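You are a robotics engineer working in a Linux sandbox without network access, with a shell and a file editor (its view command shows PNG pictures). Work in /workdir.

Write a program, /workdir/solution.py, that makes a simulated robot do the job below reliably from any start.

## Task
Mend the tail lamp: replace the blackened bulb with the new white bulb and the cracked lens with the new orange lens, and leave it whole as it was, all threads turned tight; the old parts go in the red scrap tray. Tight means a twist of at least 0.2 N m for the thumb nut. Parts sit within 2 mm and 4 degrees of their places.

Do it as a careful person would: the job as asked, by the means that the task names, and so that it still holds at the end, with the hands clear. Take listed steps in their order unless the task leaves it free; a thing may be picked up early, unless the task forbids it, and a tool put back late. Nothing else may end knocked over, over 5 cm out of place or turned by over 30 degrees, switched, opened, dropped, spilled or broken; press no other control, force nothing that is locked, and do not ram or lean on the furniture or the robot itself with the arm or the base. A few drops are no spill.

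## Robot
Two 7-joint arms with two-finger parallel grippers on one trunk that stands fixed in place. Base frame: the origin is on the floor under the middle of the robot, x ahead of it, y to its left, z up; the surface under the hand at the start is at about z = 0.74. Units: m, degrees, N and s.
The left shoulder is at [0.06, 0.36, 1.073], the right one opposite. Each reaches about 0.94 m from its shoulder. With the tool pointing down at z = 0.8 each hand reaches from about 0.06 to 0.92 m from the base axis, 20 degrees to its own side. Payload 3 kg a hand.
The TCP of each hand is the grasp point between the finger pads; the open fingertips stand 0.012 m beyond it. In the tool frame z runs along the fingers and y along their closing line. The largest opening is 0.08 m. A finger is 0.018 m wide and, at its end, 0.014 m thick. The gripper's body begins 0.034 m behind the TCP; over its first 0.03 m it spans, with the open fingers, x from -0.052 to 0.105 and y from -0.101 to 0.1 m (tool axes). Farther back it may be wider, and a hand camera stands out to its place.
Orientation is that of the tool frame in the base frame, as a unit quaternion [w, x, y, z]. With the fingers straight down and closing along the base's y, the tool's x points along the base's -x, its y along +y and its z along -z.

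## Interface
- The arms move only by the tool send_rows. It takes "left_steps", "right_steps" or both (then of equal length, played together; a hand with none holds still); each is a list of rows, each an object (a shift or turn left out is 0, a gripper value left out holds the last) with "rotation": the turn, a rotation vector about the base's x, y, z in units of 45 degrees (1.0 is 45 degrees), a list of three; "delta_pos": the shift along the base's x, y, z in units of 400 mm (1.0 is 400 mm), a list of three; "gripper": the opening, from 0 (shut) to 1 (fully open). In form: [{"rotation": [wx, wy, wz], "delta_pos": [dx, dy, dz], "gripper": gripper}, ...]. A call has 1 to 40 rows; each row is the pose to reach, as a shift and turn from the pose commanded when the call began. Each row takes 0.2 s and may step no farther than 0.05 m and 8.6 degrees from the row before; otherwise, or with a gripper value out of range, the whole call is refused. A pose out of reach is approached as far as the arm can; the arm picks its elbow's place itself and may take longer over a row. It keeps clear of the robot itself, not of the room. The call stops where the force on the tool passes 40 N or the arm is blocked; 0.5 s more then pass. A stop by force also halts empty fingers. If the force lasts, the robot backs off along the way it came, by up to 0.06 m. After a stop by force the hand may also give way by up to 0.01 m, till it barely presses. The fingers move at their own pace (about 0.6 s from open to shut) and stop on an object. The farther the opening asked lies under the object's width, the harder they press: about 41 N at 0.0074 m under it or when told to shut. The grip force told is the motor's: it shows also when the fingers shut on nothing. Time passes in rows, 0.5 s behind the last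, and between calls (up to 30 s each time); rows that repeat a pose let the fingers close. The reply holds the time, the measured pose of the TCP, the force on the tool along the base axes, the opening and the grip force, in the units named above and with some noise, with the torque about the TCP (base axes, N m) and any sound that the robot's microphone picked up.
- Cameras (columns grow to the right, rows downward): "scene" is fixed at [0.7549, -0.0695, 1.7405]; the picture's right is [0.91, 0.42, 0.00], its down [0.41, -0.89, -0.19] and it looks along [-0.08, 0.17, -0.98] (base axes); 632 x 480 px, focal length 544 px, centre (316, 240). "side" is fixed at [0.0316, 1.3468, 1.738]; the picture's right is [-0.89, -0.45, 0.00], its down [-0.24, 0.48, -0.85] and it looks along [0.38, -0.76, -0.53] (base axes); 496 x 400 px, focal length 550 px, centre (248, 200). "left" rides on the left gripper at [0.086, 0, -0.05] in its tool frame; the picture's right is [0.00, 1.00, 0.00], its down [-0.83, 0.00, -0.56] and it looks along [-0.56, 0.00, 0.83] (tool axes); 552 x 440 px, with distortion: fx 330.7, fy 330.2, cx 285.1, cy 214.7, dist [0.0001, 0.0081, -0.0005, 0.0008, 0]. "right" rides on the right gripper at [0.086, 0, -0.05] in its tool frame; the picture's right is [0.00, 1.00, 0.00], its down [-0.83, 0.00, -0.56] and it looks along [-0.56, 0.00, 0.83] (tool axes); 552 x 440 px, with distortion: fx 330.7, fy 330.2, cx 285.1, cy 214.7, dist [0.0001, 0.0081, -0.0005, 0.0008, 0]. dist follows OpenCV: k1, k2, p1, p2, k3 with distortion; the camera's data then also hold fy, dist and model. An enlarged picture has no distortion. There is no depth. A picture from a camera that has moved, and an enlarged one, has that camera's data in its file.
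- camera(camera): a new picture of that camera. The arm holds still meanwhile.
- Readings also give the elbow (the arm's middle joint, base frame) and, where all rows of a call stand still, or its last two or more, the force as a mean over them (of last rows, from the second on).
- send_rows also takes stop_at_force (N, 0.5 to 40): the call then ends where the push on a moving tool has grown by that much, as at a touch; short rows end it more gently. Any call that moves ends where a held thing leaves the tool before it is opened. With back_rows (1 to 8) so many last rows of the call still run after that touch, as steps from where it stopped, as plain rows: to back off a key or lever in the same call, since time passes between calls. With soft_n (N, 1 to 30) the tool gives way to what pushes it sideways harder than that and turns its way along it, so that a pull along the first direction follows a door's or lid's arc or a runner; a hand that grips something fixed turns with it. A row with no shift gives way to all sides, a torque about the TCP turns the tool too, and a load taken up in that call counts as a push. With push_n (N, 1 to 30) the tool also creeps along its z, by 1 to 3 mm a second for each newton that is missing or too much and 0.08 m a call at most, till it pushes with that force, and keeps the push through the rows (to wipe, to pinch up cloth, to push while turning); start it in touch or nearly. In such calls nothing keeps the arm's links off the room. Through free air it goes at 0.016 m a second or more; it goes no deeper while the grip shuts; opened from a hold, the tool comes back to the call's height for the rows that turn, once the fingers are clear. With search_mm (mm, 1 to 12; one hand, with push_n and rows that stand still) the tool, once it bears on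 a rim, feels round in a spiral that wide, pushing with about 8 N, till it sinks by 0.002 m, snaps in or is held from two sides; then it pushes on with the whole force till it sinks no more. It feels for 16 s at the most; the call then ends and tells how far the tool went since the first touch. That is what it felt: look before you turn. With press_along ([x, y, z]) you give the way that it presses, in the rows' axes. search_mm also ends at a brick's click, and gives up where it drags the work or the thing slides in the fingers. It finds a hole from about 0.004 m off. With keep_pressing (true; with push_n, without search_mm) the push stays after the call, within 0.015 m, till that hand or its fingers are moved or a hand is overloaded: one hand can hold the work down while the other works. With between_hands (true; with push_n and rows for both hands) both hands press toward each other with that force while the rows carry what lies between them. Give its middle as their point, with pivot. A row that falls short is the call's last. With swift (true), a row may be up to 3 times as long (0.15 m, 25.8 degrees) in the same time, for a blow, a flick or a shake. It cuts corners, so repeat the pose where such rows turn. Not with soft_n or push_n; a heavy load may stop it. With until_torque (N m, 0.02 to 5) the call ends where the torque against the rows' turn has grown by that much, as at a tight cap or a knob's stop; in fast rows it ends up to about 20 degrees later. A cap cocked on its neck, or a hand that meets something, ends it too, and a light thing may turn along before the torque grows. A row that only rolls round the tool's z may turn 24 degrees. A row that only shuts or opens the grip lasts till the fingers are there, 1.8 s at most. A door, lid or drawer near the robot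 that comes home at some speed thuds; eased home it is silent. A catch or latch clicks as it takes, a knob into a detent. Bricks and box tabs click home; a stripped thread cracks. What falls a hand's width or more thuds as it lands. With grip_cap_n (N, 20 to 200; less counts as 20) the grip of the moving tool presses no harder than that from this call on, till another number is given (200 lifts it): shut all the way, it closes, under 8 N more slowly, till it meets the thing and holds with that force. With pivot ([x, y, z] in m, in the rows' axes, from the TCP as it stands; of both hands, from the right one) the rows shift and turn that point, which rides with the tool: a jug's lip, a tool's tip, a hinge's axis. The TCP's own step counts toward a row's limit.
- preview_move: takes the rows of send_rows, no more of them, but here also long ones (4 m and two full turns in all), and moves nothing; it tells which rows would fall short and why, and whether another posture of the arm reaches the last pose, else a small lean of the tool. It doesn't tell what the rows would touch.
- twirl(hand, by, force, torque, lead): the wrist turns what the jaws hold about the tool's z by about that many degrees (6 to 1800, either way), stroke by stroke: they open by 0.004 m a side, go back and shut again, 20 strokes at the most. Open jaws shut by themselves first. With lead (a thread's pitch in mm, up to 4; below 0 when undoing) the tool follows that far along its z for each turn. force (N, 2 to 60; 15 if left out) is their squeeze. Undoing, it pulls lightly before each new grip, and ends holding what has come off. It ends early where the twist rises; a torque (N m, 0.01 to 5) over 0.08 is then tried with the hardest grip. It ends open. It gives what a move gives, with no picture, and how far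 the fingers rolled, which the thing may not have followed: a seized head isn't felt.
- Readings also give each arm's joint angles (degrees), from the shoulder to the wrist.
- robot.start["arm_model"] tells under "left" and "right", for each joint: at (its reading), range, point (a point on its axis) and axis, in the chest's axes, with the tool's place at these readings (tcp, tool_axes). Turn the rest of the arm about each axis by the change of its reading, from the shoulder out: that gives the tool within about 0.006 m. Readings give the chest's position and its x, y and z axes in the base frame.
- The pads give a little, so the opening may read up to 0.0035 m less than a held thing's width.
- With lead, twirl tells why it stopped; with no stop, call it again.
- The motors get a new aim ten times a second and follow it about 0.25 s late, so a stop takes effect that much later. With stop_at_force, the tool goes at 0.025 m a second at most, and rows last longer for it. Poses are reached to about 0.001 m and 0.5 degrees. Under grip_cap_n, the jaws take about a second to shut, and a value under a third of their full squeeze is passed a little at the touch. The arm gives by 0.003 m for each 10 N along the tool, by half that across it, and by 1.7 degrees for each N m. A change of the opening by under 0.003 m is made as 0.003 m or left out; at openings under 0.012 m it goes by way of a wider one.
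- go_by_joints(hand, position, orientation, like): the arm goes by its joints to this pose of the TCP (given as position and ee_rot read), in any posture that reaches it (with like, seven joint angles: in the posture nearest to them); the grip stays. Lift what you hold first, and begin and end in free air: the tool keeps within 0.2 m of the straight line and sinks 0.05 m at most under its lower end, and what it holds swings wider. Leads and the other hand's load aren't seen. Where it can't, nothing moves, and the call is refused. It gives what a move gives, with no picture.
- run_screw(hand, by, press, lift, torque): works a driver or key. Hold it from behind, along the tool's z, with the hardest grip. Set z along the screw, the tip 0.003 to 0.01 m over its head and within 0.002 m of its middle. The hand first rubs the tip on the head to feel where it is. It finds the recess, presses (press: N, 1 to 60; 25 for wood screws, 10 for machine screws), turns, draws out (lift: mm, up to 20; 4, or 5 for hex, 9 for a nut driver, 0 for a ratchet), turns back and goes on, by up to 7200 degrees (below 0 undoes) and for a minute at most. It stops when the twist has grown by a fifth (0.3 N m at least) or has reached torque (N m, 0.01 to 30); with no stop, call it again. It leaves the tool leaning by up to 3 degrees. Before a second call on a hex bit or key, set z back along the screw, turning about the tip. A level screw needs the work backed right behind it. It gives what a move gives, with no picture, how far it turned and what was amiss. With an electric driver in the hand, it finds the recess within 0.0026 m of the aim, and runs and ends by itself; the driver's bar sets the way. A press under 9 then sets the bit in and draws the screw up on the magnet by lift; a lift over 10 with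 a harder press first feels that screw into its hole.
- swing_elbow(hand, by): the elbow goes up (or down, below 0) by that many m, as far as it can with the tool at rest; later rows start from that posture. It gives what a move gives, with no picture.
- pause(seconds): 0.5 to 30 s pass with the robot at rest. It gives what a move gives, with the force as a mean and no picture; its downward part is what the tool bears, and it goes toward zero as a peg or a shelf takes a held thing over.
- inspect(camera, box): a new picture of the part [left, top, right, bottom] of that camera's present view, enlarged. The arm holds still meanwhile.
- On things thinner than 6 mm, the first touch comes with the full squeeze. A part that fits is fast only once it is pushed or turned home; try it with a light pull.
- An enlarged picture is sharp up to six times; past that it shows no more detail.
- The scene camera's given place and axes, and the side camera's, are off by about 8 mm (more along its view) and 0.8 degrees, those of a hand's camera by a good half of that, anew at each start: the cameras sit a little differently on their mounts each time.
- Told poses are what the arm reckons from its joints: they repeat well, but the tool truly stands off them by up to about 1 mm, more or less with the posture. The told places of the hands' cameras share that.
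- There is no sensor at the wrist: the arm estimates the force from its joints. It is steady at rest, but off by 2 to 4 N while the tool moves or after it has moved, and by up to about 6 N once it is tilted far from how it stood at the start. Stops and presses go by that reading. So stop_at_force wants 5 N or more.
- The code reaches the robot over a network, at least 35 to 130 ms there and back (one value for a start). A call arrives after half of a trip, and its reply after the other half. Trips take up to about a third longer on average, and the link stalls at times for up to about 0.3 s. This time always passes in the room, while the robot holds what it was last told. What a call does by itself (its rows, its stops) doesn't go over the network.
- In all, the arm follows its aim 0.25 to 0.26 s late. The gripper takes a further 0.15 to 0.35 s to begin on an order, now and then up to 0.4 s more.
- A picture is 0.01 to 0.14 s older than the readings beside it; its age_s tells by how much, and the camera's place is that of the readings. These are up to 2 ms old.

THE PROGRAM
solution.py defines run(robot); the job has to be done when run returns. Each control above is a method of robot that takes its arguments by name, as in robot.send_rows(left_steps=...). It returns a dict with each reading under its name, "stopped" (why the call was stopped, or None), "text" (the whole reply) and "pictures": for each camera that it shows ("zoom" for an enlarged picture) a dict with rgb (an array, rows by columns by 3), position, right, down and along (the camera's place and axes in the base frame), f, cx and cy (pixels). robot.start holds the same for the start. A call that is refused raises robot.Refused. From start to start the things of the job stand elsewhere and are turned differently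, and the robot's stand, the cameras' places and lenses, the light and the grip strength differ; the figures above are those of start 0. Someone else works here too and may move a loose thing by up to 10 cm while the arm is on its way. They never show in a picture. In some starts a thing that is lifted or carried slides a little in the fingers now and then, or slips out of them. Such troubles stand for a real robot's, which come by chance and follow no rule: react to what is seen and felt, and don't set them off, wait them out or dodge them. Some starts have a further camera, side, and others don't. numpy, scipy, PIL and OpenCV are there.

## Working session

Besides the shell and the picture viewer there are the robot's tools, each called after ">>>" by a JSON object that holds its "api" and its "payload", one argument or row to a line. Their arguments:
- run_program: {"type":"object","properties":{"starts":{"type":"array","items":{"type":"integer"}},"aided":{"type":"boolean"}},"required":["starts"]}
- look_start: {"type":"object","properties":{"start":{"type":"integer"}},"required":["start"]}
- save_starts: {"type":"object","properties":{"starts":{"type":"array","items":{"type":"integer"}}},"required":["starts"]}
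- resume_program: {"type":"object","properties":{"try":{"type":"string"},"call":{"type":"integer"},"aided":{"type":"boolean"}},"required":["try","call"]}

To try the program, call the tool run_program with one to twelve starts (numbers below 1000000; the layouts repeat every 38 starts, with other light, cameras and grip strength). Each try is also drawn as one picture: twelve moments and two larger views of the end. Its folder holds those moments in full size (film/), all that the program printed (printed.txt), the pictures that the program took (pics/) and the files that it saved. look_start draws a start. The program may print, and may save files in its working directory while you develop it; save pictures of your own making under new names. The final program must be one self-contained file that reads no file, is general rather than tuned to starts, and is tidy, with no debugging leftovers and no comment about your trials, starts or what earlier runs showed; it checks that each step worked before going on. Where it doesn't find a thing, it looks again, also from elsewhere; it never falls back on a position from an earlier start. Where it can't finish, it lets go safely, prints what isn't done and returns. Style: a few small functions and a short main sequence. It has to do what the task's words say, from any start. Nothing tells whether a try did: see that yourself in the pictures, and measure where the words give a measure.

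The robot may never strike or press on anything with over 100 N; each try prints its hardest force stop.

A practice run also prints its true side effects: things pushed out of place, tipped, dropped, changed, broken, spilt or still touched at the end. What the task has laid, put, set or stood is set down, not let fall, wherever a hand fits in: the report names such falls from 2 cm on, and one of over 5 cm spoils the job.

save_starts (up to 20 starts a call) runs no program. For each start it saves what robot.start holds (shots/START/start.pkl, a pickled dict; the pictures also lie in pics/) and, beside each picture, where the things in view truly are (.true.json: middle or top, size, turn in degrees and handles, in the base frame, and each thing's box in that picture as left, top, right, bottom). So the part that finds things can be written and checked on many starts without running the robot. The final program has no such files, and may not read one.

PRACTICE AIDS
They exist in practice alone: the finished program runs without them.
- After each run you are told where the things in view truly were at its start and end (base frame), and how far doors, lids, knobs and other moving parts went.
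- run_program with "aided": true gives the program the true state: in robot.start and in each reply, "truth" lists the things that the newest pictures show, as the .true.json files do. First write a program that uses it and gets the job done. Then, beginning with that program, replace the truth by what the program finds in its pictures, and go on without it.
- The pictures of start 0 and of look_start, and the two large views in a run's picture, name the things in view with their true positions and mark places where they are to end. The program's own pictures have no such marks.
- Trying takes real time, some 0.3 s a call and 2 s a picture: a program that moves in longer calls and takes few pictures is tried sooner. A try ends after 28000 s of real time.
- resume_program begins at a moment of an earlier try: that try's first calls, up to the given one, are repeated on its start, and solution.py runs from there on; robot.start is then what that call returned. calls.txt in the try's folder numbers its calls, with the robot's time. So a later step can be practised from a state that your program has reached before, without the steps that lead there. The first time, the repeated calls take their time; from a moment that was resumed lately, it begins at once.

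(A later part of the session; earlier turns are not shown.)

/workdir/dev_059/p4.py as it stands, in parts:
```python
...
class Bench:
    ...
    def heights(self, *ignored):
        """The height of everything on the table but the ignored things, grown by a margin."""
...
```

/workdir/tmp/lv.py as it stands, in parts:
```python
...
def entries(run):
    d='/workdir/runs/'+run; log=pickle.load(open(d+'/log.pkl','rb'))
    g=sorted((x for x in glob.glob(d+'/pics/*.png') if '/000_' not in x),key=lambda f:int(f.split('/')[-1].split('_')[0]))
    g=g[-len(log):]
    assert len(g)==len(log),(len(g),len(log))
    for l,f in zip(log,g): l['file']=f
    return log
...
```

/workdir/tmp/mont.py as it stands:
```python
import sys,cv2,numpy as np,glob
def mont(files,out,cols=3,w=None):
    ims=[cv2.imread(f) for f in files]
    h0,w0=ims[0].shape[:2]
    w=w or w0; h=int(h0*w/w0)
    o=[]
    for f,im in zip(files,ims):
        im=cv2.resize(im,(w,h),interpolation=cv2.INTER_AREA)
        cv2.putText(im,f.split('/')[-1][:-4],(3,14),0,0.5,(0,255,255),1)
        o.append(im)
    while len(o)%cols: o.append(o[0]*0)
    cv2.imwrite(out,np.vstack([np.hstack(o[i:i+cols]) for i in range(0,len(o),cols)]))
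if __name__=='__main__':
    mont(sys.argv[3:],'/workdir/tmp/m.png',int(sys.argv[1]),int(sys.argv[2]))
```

>>> {"api": "run_program", "payload": {
  "starts": [2282,2285,2288,2291,2294,2297,2300,2303,2306,2309,2312,2315],
  "aided": true
}}

```text
start 2282: the program ran to its end; ended at 1287 s after 660 calls; force stops 0; side effects: none; picture: runs/059_start2282/film.png
truly, at the start (base frame, m): tail lamp body middle [0.794, 0.091, 0.766], turned -126.0 degrees; orange lens middle [0.601, 0.226, 0.76], turned -26.0 degrees; red lens middle [0.794, 0.091, 0.782], turned -126.0 degrees; white lens middle [0.758, 0.041, 0.782], turned -126.0 degrees; chrome bezel middle [0.794, 0.091, 0.773], turned -126.0 degrees; white bulb middle [0.878, 0.295, 0.751], turned 28.0 degrees; thumb nut middle [0.856, 0.177, 0.786], turned -126.0 degrees; thumb nut middle [0.733, 0.005, 0.786], turned -126.0 degrees; cracked lens middle [0.83, 0.141, 0.782], turned -126.0 degrees; red scrap tray inside top [0.793, -0.136, 0.744], turned 5.0 degrees; drilled block middle [0.79, 0.335, 0.749], turned -90.0 degrees
truly, at the end (base frame, m): tail lamp body middle [0.793, 0.092, 0.766], turned -126.0 degrees; orange lens middle [0.829, 0.142, 0.782], turned -111.0 degrees; red lens middle [0.792, 0.092, 0.782], turned -124.0 degrees; white lens middle [0.756, 0.041, 0.782], turned -125.0 degrees; chrome bezel middle [0.792, 0.092, 0.773], turned -126.0 degrees; white bulb middle [0.829, 0.143, 0.768], turned -151.0 degrees; thumb nut middle [0.854, 0.178, 0.786], turned 15.0 degrees; thumb nut middle [0.731, 0.006, 0.786], turned 63.0 degrees; blackened bulb middle [0.861, -0.162, 0.755], turned -170.0 degrees; cracked lens middle [0.766, -0.133, 0.764],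 turned -83.0 degrees; red scrap tray inside top [0.793, -0.136, 0.744], turned 5.0 degrees
The tail lamp is mended.

start 2285: the simulator could not run this start; take another

start 2288: the simulator could not run this start; take another

start 2291: the program ran to its end; ended at 1385 s after 694 calls; force stops 0; side effects: none; picture: runs/059_start2291/film.png
truly, at the start (base frame, m): tail lamp body middle [0.631, 0.144, 0.766], turned -141.0 degrees; orange lens middle [0.614, 0.469, 0.76], turned 0.0 degrees; red lens middle [0.631, 0.144, 0.782], turned -141.0 degrees; white lens middle [0.583, 0.105, 0.782], turned -141.0 degrees; chrome bezel middle [0.631, 0.144, 0.773], turned -141.0 degrees; white bulb middle [0.614, 0.307, 0.751], turned -48.0 degrees; thumb nut middle [0.713, 0.211, 0.786], turned -141.0 degrees; thumb nut middle [0.549, 0.077, 0.786], turned -141.0 degrees; cracked lens middle [0.679, 0.183, 0.782], turned -141.0 degrees; red scrap tray inside top [0.72, -0.155, 0.744], turned -90.0 degrees; drilled block middle [0.74, 0.435, 0.749], turned -90.0 degrees; tail lamp leaflet middle [0.904, 0.269, 0.873], turned -91.0 degrees
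truly, at the end (base frame, m): tail lamp body middle [0.628, 0.143, 0.766], turned -140.0 degrees; orange lens middle [0.675, 0.183, 0.782], turned -39.0 degrees; red lens middle [0.628, 0.143, 0.782], turned -149.0 degrees; white lens middle [0.58, 0.103, 0.782], turned -136.0 degrees; chrome bezel middle [0.628, 0.144, 0.773], turned -140.0 degrees; white bulb middle [0.676, 0.182, 0.768], turned -112.0 degrees; thumb nut middle [0.709, 0.211, 0.786], turned 25.0 degrees; thumb nut middle [0.546, 0.075, 0.786], turned 110.0 degrees; blackened bulb middle [0.72, -0.118, 0.755], turned -167.0 degrees; cracked lens middle [0.723, -0.172, 0.768], turned -86.0 degrees; red scrap tray inside top [0.72, -0.155, 0.744], turned -90.0 degrees; drilled block middle [0.74, 0.435, 0.749], turned -90.0 degrees
Trying to scrap the blackened bulb: the right hand finds no room or doesn't reach
The tail lamp is mended.

start 2294: the simulator could not run this start; take another

start 2297: the program ran to its end; ended at 663 s after 295 calls; force stops 0; side effects: none; picture: runs/059_start2297/film.png
truly, at the start (base frame, m): tail lamp body middle [0.578, 0.017, 0.766], turned -85.0 degrees; orange lens middle [0.834, 0.393, 0.76], turned -29.0 degrees; red lens middle [0.578, 0.017, 0.782], turned -85.0 degrees; white lens middle [0.584, -0.045, 0.782], turned -85.0 degrees; chrome bezel middle [0.578, 0.017, 0.773], turned -85.0 degrees; white bulb middle [0.57, 0.187, 0.751], turned 174.0 degrees; thumb nut middle [0.568, 0.123, 0.786], turned -85.0 degrees; thumb nut middle [0.587, -0.089, 0.786], turned -85.0 degrees; cracked lens middle [0.572, 0.079, 0.782], turned -85.0 degrees; red scrap tray inside top [0.761, 0.129, 0.744], turned -134.0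 degrees; drilled block middle [0.74, 0.435, 0.749], turned -90.0 degrees; red scrap tray middle [0.761, 0.129, 0.755], turned -134.0 degrees
truly, at the end (base frame, m): tail lamp body middle [0.576, 0.015, 0.766], turned -85.0 degrees; orange lens middle [0.834, 0.393, 0.76], turned -29.0 degrees; red lens middle [0.575, 0.015, 0.782], turned -85.0 degrees; white lens middle [0.581, -0.047, 0.782], turned -85.0 degrees; chrome bezel middle [0.661, 0.048, 0.761], turned -81.0 degrees; white bulb middle [0.675, 0.183, 0.751], turned -155.0 degrees; thumb nut middle [0.512, 0.169, 0.747], turned 136.0 degrees; thumb nut middle [0.661, 0.04, 0.747], turned -82.0 degrees; cracked lens middle [0.569, 0.077, 0.782], turned -84.0 degrees; red scrap tray inside top [0.763, 0.129, 0.744], turned -135.0 degrees; drilled block middle [0.74, 0.435, 0.749], turned -90.0 degrees
Trying to take off the bezel: the bezel has fallen and isn't to be seen
Trying to take off the bezel: the bezel has fallen and isn't to be seen
Trying to take off the bezel: the bezel has fallen and isn't to be seen
Trying to take off the bezel: the bezel has fallen and isn't to be seen
Trying to take off the bezel: the bezel has fallen and isn't to be seen
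Trying to take off the bezel: the bezel has fallen and isn't to be seen
Not done: take off the bezel; scrap the cracked lens; loosen the blackened bulb; scrap the blackened bulb; fit the new bulb; fit the new lens; put the bezel back; screw a thumb nut tight; screw a thumb nut tight; put the lamp back

start 2300: the program ran to its end; ended at 681 s after 326 calls; force stops 0; side effects: lamp bulb0 on the floor; lamp lens cracked on the floor; picture: runs/059_start2300/film.png
truly, at the start (base frame, m): tail lamp body middle [0.72, 0.082, 0.766], turned -4.0 degrees; orange lens middle [0.782, 0.249, 0.76], turned -168.0 degrees; red lens middle [0.72, 0.082, 0.782], turned -4.0 degrees; white lens middle [0.782, 0.077, 0.782], turned -4.0 degrees; chrome bezel middle [0.72, 0.082, 0.773], turned -4.0 degrees; white bulb middle [0.641, 0.265, 0.751], turned 99.0 degrees; thumb nut middle [0.614, 0.09, 0.786], turned -4.0 degrees; thumb nut middle [0.826, 0.074, 0.786], turned -4.0 degrees; cracked lens middle [0.658, 0.087, 0.782], turned -4.0 degrees; red scrap tray inside top [0.77, -0.155, 0.744], turned -90.0 degrees; red scrap tray middle [0.77, -0.155, 0.755], turned -90.0 degrees
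truly, at the end (base frame, m): tail lamp body middle [0.659, 0.082, 0.766], turned -65.0 degrees; orange lens middle [0.782, 0.249, 0.76], turned -168.0 degrees; red lens middle [0.659, 0.081, 0.782], turned -64.0 degrees; white lens middle [0.686, 0.026, 0.782], turned -65.0 degrees; chrome bezel middle [0.66, 0.415, 0.745], turned 115.0 degrees; white bulb middle [0.973, 0.24, 0.011], turned -121.0 degrees; thumb nut middle [0.603, 0.326, 0.747], turned -92.0 degrees; thumb nut middle [0.706, 0.139, 0.747], turned -129.0 degrees; blackened bulb middle [0.632, 0.138, 0.768], turned -65.0 degrees; cracked lens middle [0.23, 0.47, 0.023], turned -2.0 degrees; red scrap tray inside top [0.77, -0.155, 0.744], turned -90.0 degrees
Trying to scrap the cracked lens: the cracked lens has fallen and isn't to be seen
Trying to scrap the cracked lens: the cracked lens has fallen and isn't to be seen
Trying to scrap the cracked lens: the cracked lens has fallen and isn't to be seen
Trying to scrap the cracked lens: the cracked lens has fallen and isn't to be seen
Trying to scrap the cracked lens: the cracked lens has fallen and isn't to be seen
Trying to scrap the cracked lens: the cracked lens has fallen and isn't to be seen
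Not done: scrap the cracked lens; loosen the blackened bulb; scrap the blackened bulb; fit the new bulb; fit the new lens; put the bezel back; screw a thumb nut tight; screw a thumb nut tight; put the lamp back

start 2303: the program ran to its end; ended at 119 s after 76 calls; force stops 0; side effects: none; picture: runs/059_start2303/film.png
truly, at the start (base frame, m): tail lamp body middle [0.784, 0.132, 0.766], turned -63.0 degrees; orange lens middle [0.639, 0.099, 0.76], turned -70.0 degrees; red lens middle [0.784, 0.132, 0.782], turned -63.0 degrees; white lens middle [0.813, 0.076, 0.782], turned -63.0 degrees; chrome bezel middle [0.784, 0.132, 0.773], turned -63.0 degrees; white bulb middle [0.626, 0.236, 0.751], turned 20.0 degrees; thumb nut middle [0.736, 0.226, 0.786], turned -63.0 degrees; thumb nut middle [0.833, 0.037, 0.786], turned -63.0 degrees; cracked lens middle [0.756, 0.187, 0.782], turned -63.0 degrees; red scrap tray inside top [0.77, -0.105, 0.744], turned -90.0 degrees; red scrap tray middle [0.77, -0.105, 0.755], turned -90.0 degrees
truly, at the end (base frame, m): tail lamp body middle [0.784, 0.132, 0.766], turned -63.0 degrees; orange lens middle [0.615, 0.327, 0.76], turned -110.0 degrees; red lens middle [0.784, 0.132, 0.782], turned -63.0 degrees; white lens middle [0.813, 0.076, 0.782], turned -63.0 degrees; chrome bezel middle [0.784, 0.132, 0.773], turned -63.0 degrees; white bulb middle [0.674, 0.505, 0.751], turned 130.0 degrees; thumb nut middle [0.736, 0.226, 0.786], turned -63.0 degrees; thumb nut middle [0.833, 0.037, 0.786], turned -63.0 degrees; cracked lens middle [0.756, 0.187, 0.782], turned -63.0 degrees; red scrap tray inside top [0.77, -0.105, 0.744], turned -90.0 degrees
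Trying to bring the lamp within reach: there is no room to work on the lamp
Trying to bring the lamp within reach: there is no room to work on the lamp
Trying to bring the lamp within reach: there is no room to work on the lamp
Trying to bring the lamp within reach: there is no room to work on the lamp
Trying to bring the lamp within reach: there is no room to work on the lamp
Trying to bring the lamp within reach: there is no room to work on the lamp
Not done: bring the lamp within reach; undo a thumb nut; undo a thumb nut; take off the bezel; scrap the cracked lens; loosen the blackened bulb; scrap the blackened bulb; fit the new bulb; fit the new lens; put the bezel back; screw a thumb nut tight; screw a thumb nut tight; put the lamp back

start 2306: the program ran to its end; ended at 695 s after 352 calls; force stops 0; side effects: lamp bulb blown was dropped, not set down; picture: runs/059_start2306/film.png
truly, at the start (base frame, m): tail lamp body middle [0.675, -0.071, 0.766], turned -109.0 degrees; orange lens middle [0.6, 0.294, 0.76], turned -90.0 degrees; red lens middle [0.675, -0.071, 0.782], turned -109.0 degrees; white lens middle [0.655, -0.13, 0.782], turned -109.0 degrees; chrome bezel middle [0.675, -0.071, 0.773], turned -109.0 degrees; white bulb middle [0.499, 0.053, 0.751], turned 67.0 degrees; thumb nut middle [0.71, 0.029, 0.786], turned -109.0 degrees; thumb nut middle [0.64, -0.172, 0.786], turned -109.0 degrees; cracked lens middle [0.695, -0.013, 0.782], turned -109.0 degrees; red scrap tray inside top [0.67, -0.305, 0.744], turned -90.0 degrees; red scrap tray middle [0.67, -0.305, 0.755], turned -90.0 degrees; drilled block middle [0.69, 0.285, 0.749], turned -90.0 degrees; tail lamp leaflet middle [0.965, -0.025, 0.873],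 turned -99.0 degrees
truly, at the end (base frame, m): tail lamp body middle [0.663, -0.056, 0.766], turned -114.0 degrees; orange lens middle [0.6, 0.294, 0.76], turned -90.0 degrees; red lens middle [0.663, -0.057, 0.782], turned -114.0 degrees; white lens middle [0.638, -0.113, 0.782], turned -114.0 degrees; chrome bezel middle [0.556, 0.189, 0.745], turned 117.0 degrees; white bulb middle [0.499, 0.053, 0.751], turned 67.0 degrees; thumb nut middle [0.651, 0.136, 0.747], turned -84.0 degrees; thumb nut middle [0.544, -0.073, 0.747], turned 3.0 degrees; blackened bulb middle [0.925, -0.24, 0.751], turned 105.0 degrees; cracked lens middle [0.671, -0.29, 0.764], turned -10.0 degrees; red scrap tray inside top [0.67, -0.305, 0.744], turned -90.0 degrees; red scrap tray middle [0.67, -0.305, 0.755], turned -90.0 degrees; drilled block middle [0.69, 0.285, 0.749], turned -90.0 degrees
Trying to take off the bezel: the hand met something on its way to the bezel
Trying to scrap the blackened bulb: the blackened bulb has fallen and isn't to be seen
Trying to scrap the blackened bulb: the right hand finds no room or doesn't reach
Trying to scrap the blackened bulb: the right hand finds no room or doesn't reach
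Trying to scrap the blackened bulb: the right hand finds no room or doesn't reach
Trying to scrap the blackened bulb: the right hand finds no room or doesn't reach
Trying to scrap the blackened bulb: the right hand finds no room or doesn't reach
Not done: scrap the blackened bulb; fit the new bulb; fit the new lens; put the bezel back; screw a thumb nut tight; screw a thumb nut tight; put the lamp back

start 2309: the program ran to its end; ended at 1314 s after 661 calls; force stops 0; side effects: none; picture: runs/059_start2309/film.png
truly, at the start (base frame, m): tail lamp body middle [0.616, 0.218, 0.766], turned -104.0 degrees; orange lens middle [0.81, 0.238, 0.76], turned 105.0 degrees; red lens middle [0.616, 0.218, 0.782], turned -104.0 degrees; white lens middle [0.601, 0.158, 0.782], turned -104.0 degrees; chrome bezel middle [0.616, 0.218, 0.773], turned -104.0 degrees; white bulb middle [0.739, 0.326, 0.751], turned 158.0 degrees; thumb nut middle [0.641, 0.321, 0.786], turned -104.0 degrees; thumb nut middle [0.591, 0.115, 0.786], turned -104.0 degrees; cracked lens middle [0.63, 0.278, 0.782], turned -104.0 degrees; red scrap tray inside top [0.72, -0.105, 0.744], turned -90.0 degrees
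truly, at the end (base frame, m): tail lamp body middle [0.615, 0.217, 0.766], turned -103.0 degrees; orange lens middle [0.63, 0.277, 0.782], turned 91.0 degrees; red lens middle [0.614, 0.217, 0.782], turned -104.0 degrees; white lens middle [0.6, 0.157, 0.782], turned -104.0 degrees; chrome bezel middle [0.615, 0.216, 0.773], turned -104.0 degrees; white bulb middle [0.629, 0.277, 0.768], turned -133.0 degrees; thumb nut middle [0.64, 0.32, 0.786], turned 111.0 degrees; thumb nut middle [0.59, 0.114, 0.786], turned -100.0 degrees; blackened bulb middle [0.693, -0.066, 0.755], turned 10.0 degrees; cracked lens middle [0.72, -0.12, 0.764], turned 114.0 degrees; red scrap tray inside top [0.717, -0.104, 0.744], turned -89.0 degrees
The tail lamp is mended.

start 2312: the program ran to its end; ended at 1387 s after 711 calls; force stops 0; side effects: none; picture: runs/059_start2312/film.png
truly, at the start (base frame, m): tail lamp body middle [0.605, 0.054, 0.766], turned -77.0 degrees; orange lens middle [0.54, 0.247, 0.76], turned 13.0 degrees; red lens middle [0.605, 0.054, 0.782], turned -77.0 degrees; white lens middle [0.619, -0.006, 0.782], turned -77.0 degrees; chrome bezel middle [0.605, 0.054, 0.773], turned -77.0 degrees; white bulb middle [0.78, 0.258, 0.751], turned 3.0 degrees; thumb nut middle [0.581, 0.157, 0.786], turned -77.0 degrees; thumb nut middle [0.629, -0.049, 0.786], turned -77.0 degrees; cracked lens middle [0.591, 0.114, 0.782], turned -77.0 degrees; red scrap tray inside top [0.67, -0.205, 0.744], turned -90.0 degrees; red scrap tray middle [0.67, -0.205, 0.755], turned -90.0 degrees; drilled block middle [0.69, 0.385, 0.749], turned -90.0 degrees
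truly, at the end (base frame, m): tail lamp body middle [0.607, 0.052, 0.766], turned -78.0 degrees; orange lens middle [0.594, 0.113, 0.782], turned 27.0 degrees; red lens middle [0.607, 0.052, 0.782], turned -77.0 degrees; white lens middle [0.621, -0.008, 0.782], turned -77.0 degrees; chrome bezel middle [0.607, 0.052, 0.773], turned -78.0 degrees; white bulb middle [0.594, 0.113, 0.768], turned -24.0 degrees; thumb nut middle [0.585, 0.156, 0.786], turned 107.0 degrees; thumb nut middle [0.63, -0.051, 0.786], turned -168.0 degrees; blackened bulb middle [0.686, -0.163, 0.755], turned 10.0 degrees; cracked lens middle [0.665, -0.226, 0.764], turned -165.0 degrees; red scrap tray inside top [0.67, -0.2, 0.744], turned -89.0 degrees; drilled block middle [0.69, 0.385, 0.749], turned -90.0 degrees
Trying to undo a thumb nut: the thumb nut slipped out of the fingers
The tail lamp is mended.

start 2315: the program ran to its end; ended at 1287 s after 675 calls; force stops 0; side effects: none; picture: runs/059_start2315/film.png
truly, at the start (base frame, m): tail lamp body middle [0.572, 0.026, 0.766], turned -100.0 degrees; orange lens middle [0.706, 0.149, 0.76], turned 154.0 degrees; red lens middle [0.572, 0.026, 0.782], turned -100.0 degrees; white lens middle [0.562, -0.035, 0.782], turned -100.0 degrees; chrome bezel middle [0.572, 0.026, 0.773], turned -100.0 degrees; white bulb middle [0.546, 0.256, 0.751], turned 110.0 degrees; thumb nut middle [0.591, 0.131, 0.786], turned -100.0 degrees; thumb nut middle [0.554, -0.078, 0.786], turned -100.0 degrees; cracked lens middle [0.583, 0.087, 0.782], turned -100.0 degrees; red scrap tray inside top [0.67, -0.255, 0.744], turned -90.0 degrees; red scrap tray middle [0.67, -0.255, 0.755], turned -90.0 degrees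; drilled block middle [0.69, 0.335, 0.749], turned -90.0 degrees; tail lamp leaflet middle [0.92, -0.062, 0.873], turned -90.0 degrees
truly, at the end (base frame, m): tail lamp body middle [0.569, 0.025, 0.766], turned -99.0 degrees; orange lens middle [0.578, 0.087, 0.782], turned -169.0 degrees; red lens middle [0.568, 0.025, 0.782], turned -101.0 degrees; white lens middle [0.559, -0.036, 0.782], turned -100.0 degrees; chrome bezel middle [0.568, 0.025, 0.773], turned -99.0 degrees; white bulb middle [0.579, 0.087, 0.768], turned -118.0 degrees; thumb nut middle [0.586, 0.13, 0.786], turned 47.0 degrees; thumb nut middle [0.552, -0.079, 0.786], turned -174.0 degrees; blackened bulb middle [0.653, -0.3, 0.766], turned -88.0 degrees; cracked lens middle [0.677, -0.24, 0.768], turned -79.0 degrees; red scrap tray inside top [0.67, -0.255, 0.744], turned -90.0 degrees; drilled block middle [0.69, 0.335, 0.749], turned -90.0 degrees; red scrap tray middle [0.67, -0.255, 0.755], turned -90.0 degrees
The tail lamp is mended.
```

```bash
cd /workdir; grep -E '^dropped|SEARCHED|Trying|slide |plan|=====' runs/059_start2303/log.txt | sed 's/  */ /g' | cut -c1-170 | head -20; for s in 2282 2291 2297 2300 2303 2306 2309 2312 2315; do echo "$s: $(grep -c '^dropped' runs/059_start$s/log.txt) drops; slides: $(grep -c 'slide make_room' runs/059_start$s/log.txt)"; done; python3 - <<'EOF'
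import cv2,numpy as np
h=cv2.imread('/workdir/runs/059_start2303/heights.png'); f=cv2.imread('/workdir/runs/059_start2303/film.png')
a=cv2.resize(h,None,fx=2,fy=2,interpolation=cv2.INTER_NEAREST); b=f[600:1000,56:584]
cv2.imwrite('/workdir/tmp/m.png',np.hstack([a[:400],b]))
EOF
```

```text
===== 0.0 #0 survey []
===== 57.5 #35 draw_lamp_near []
 slide work_pose [ 0.7855 0.131 0.74 297.2279 0. 0. ] -> [ 0.6355 0.116 0.74 -66. 0. 0. ]
 57.5 plan reach_for [0.6399 0.0977 0.765 ] 337.2 0
 75.6 plan set_down [0.615 0.3249 0.7651] 297.2 0
 84.7 plan reach_for [0.6255 0.2269 0.759 ] -4.0 0
 84.7 plan reach_for [0.6255 0.2269 0.759 ] -24.0 0
 95.8 plan set_down [0.66 0.475 0.7585] -52.5 0
dropped new bulb [0.6603 0.4742 0.8066] [-0.3624 0.0457 0.0666] #57
 Trying to bring the lamp within reach: DROP
SEARCHED search_lamp new bulb 0.0 None true [0.626, 0.236, 0.751] 20.0 80 #60
Trying to bring the lamp within reach: there is no room to work on the lamp
Trying to bring the lamp within reach: there is no room to work on the lamp
Trying to bring the lamp within reach: there is no room to work on the lamp
Trying to bring the lamp within reach: there is no room to work on the lamp
Trying to bring the lamp within reach: there is no room to work on the lamp
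Trying to bring the lamp within reach: there is no room to work on the lamp
===== 114.5 #72 clear_hands []
2282: 9 drops; slides: 0
2291: 8 drops; slides: 1
2297: 3 drops; slides: 0
2300: 3 drops; slides: 0
2303: 1 drops; slides: 0
2306: 5 drops; slides: 0
2309: 6 drops; slides: 0
2312: 6 drops; slides: 2
2315: 5 drops; slides: 2
```

View /workdir/tmp/m.png

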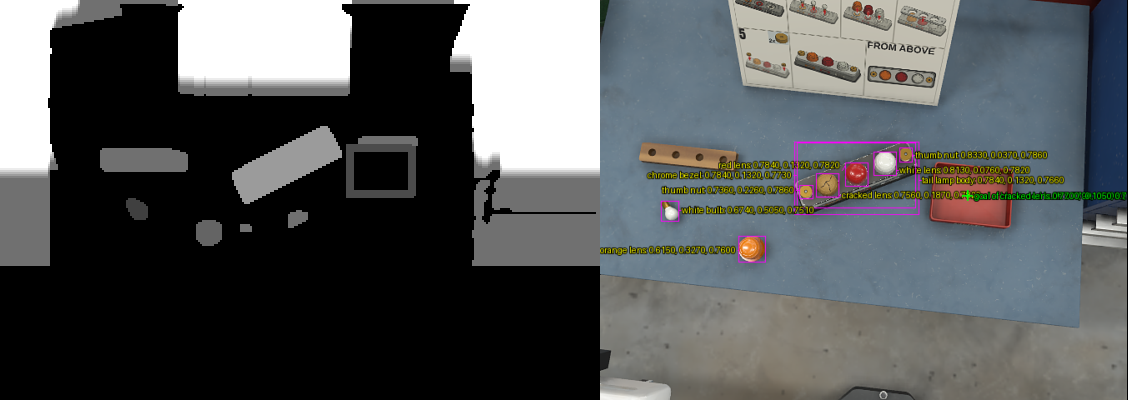

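```bash
cd /workdir && for s in 2297 2300 2306; do echo == $s; grep -E '^dropped|SEARCHED|Trying' runs/059_start$s/log.txt | sed 's/  */ /g' | cut -c1-170 | tail -n +1 | awk '!s[substr($0,1,45)]++' | tail -7; done; python3 - <<EOF
import sys
sys.path.insert(0,'tmp')
from lv import *
from mont import mont
L=entries('059_start2297'); fs=[l['file'] for l in L if l['places'][2][0]=='lost'][:2]
mont(fs,'tmp/m.png',2,552)
EOF
```

```text
== 2297
 Trying to take off the bezel: DROP
SEARCHED search_askew bezel 0.5 [ 0.5739 0.0183 0.7631 275.8186 -3.0968 15.0808] true [0.661, 0.048, 0.761] -81.0 144 #149
Trying to take off the bezel: the bezel has fallen and isn't to be seen
SEARCHED search_askew bezel 0.46 [ 0.5752 0.0191 0.7691 275.2156 -2.1715 22.486 ] true [0.661, 0.048, 0.761] -81.0 144 #173
SEARCHED search_askew bezel 0.56 [ 0.5752 0.019 0.7644 275.2744 -1.0171 12.8879] true [0.661, 0.048, 0.761] -81.0 144 #198
SEARCHED search_askew bezel 0.51 [ 0.5748 0.0185 0.7625 275.6577 -2.5906 14.2158] true [0.661, 0.048, 0.761] -81.0 144 #223
SEARCHED search_askew bezel 0.55 [ 0.575 0.0193 0.7644 275.2298 -1.0129 13.2949] true [0.661, 0.048, 0.761] -81.0 144 #248
== 2300
dropped bezel [0.6597 0.3312 0.805 ] [-0.2263 0.1067 0.065 ] #125
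 Trying to take off the bezel: DROP
SEARCHED search_askew bezel 0.98 [ 0.6617 0.3048 0.7396 -75.1515 0.303 -0.1037] true [0.663, 0.306, 0.745] -75.0 0 #132
dropped cracked lens [0.6679 0.061 0.8418] [ 0.0224 -0.0018 0.1018] #162
 Trying to scrap the cracked lens: DROP
SEARCHED search_lamp cracked lens 0.0 None true [0.23, 0.47, 0.023] -2.0 99 #171
Trying to scrap the cracked lens: the cracked lens has fallen and isn't to be seen
== 2306
 Trying to scrap the cracked lens: DROP
SEARCHED search_lamp cracked lens 0.74 [ 0.6877 0.0011 0.762 -473.7389 -0.7566 2.0924] true [0.688, 0.0, 0.782] -109.0 0 #205
dropped blackened bulb [ 0.6788 -0.0853 0.8536] [0.0192 0.0258 0.1136] #268
 Trying to scrap the blackened bulb: DROP
SEARCHED search_lamp blackened bulb 0.0 None true [0.925, -0.24, 0.751] 105.0 80 #277
Trying to scrap the blackened bulb: the blackened bulb has fallen and isn't to be seen
Trying to scrap the blackened bulb: the right hand finds no room or doesn't reach
```

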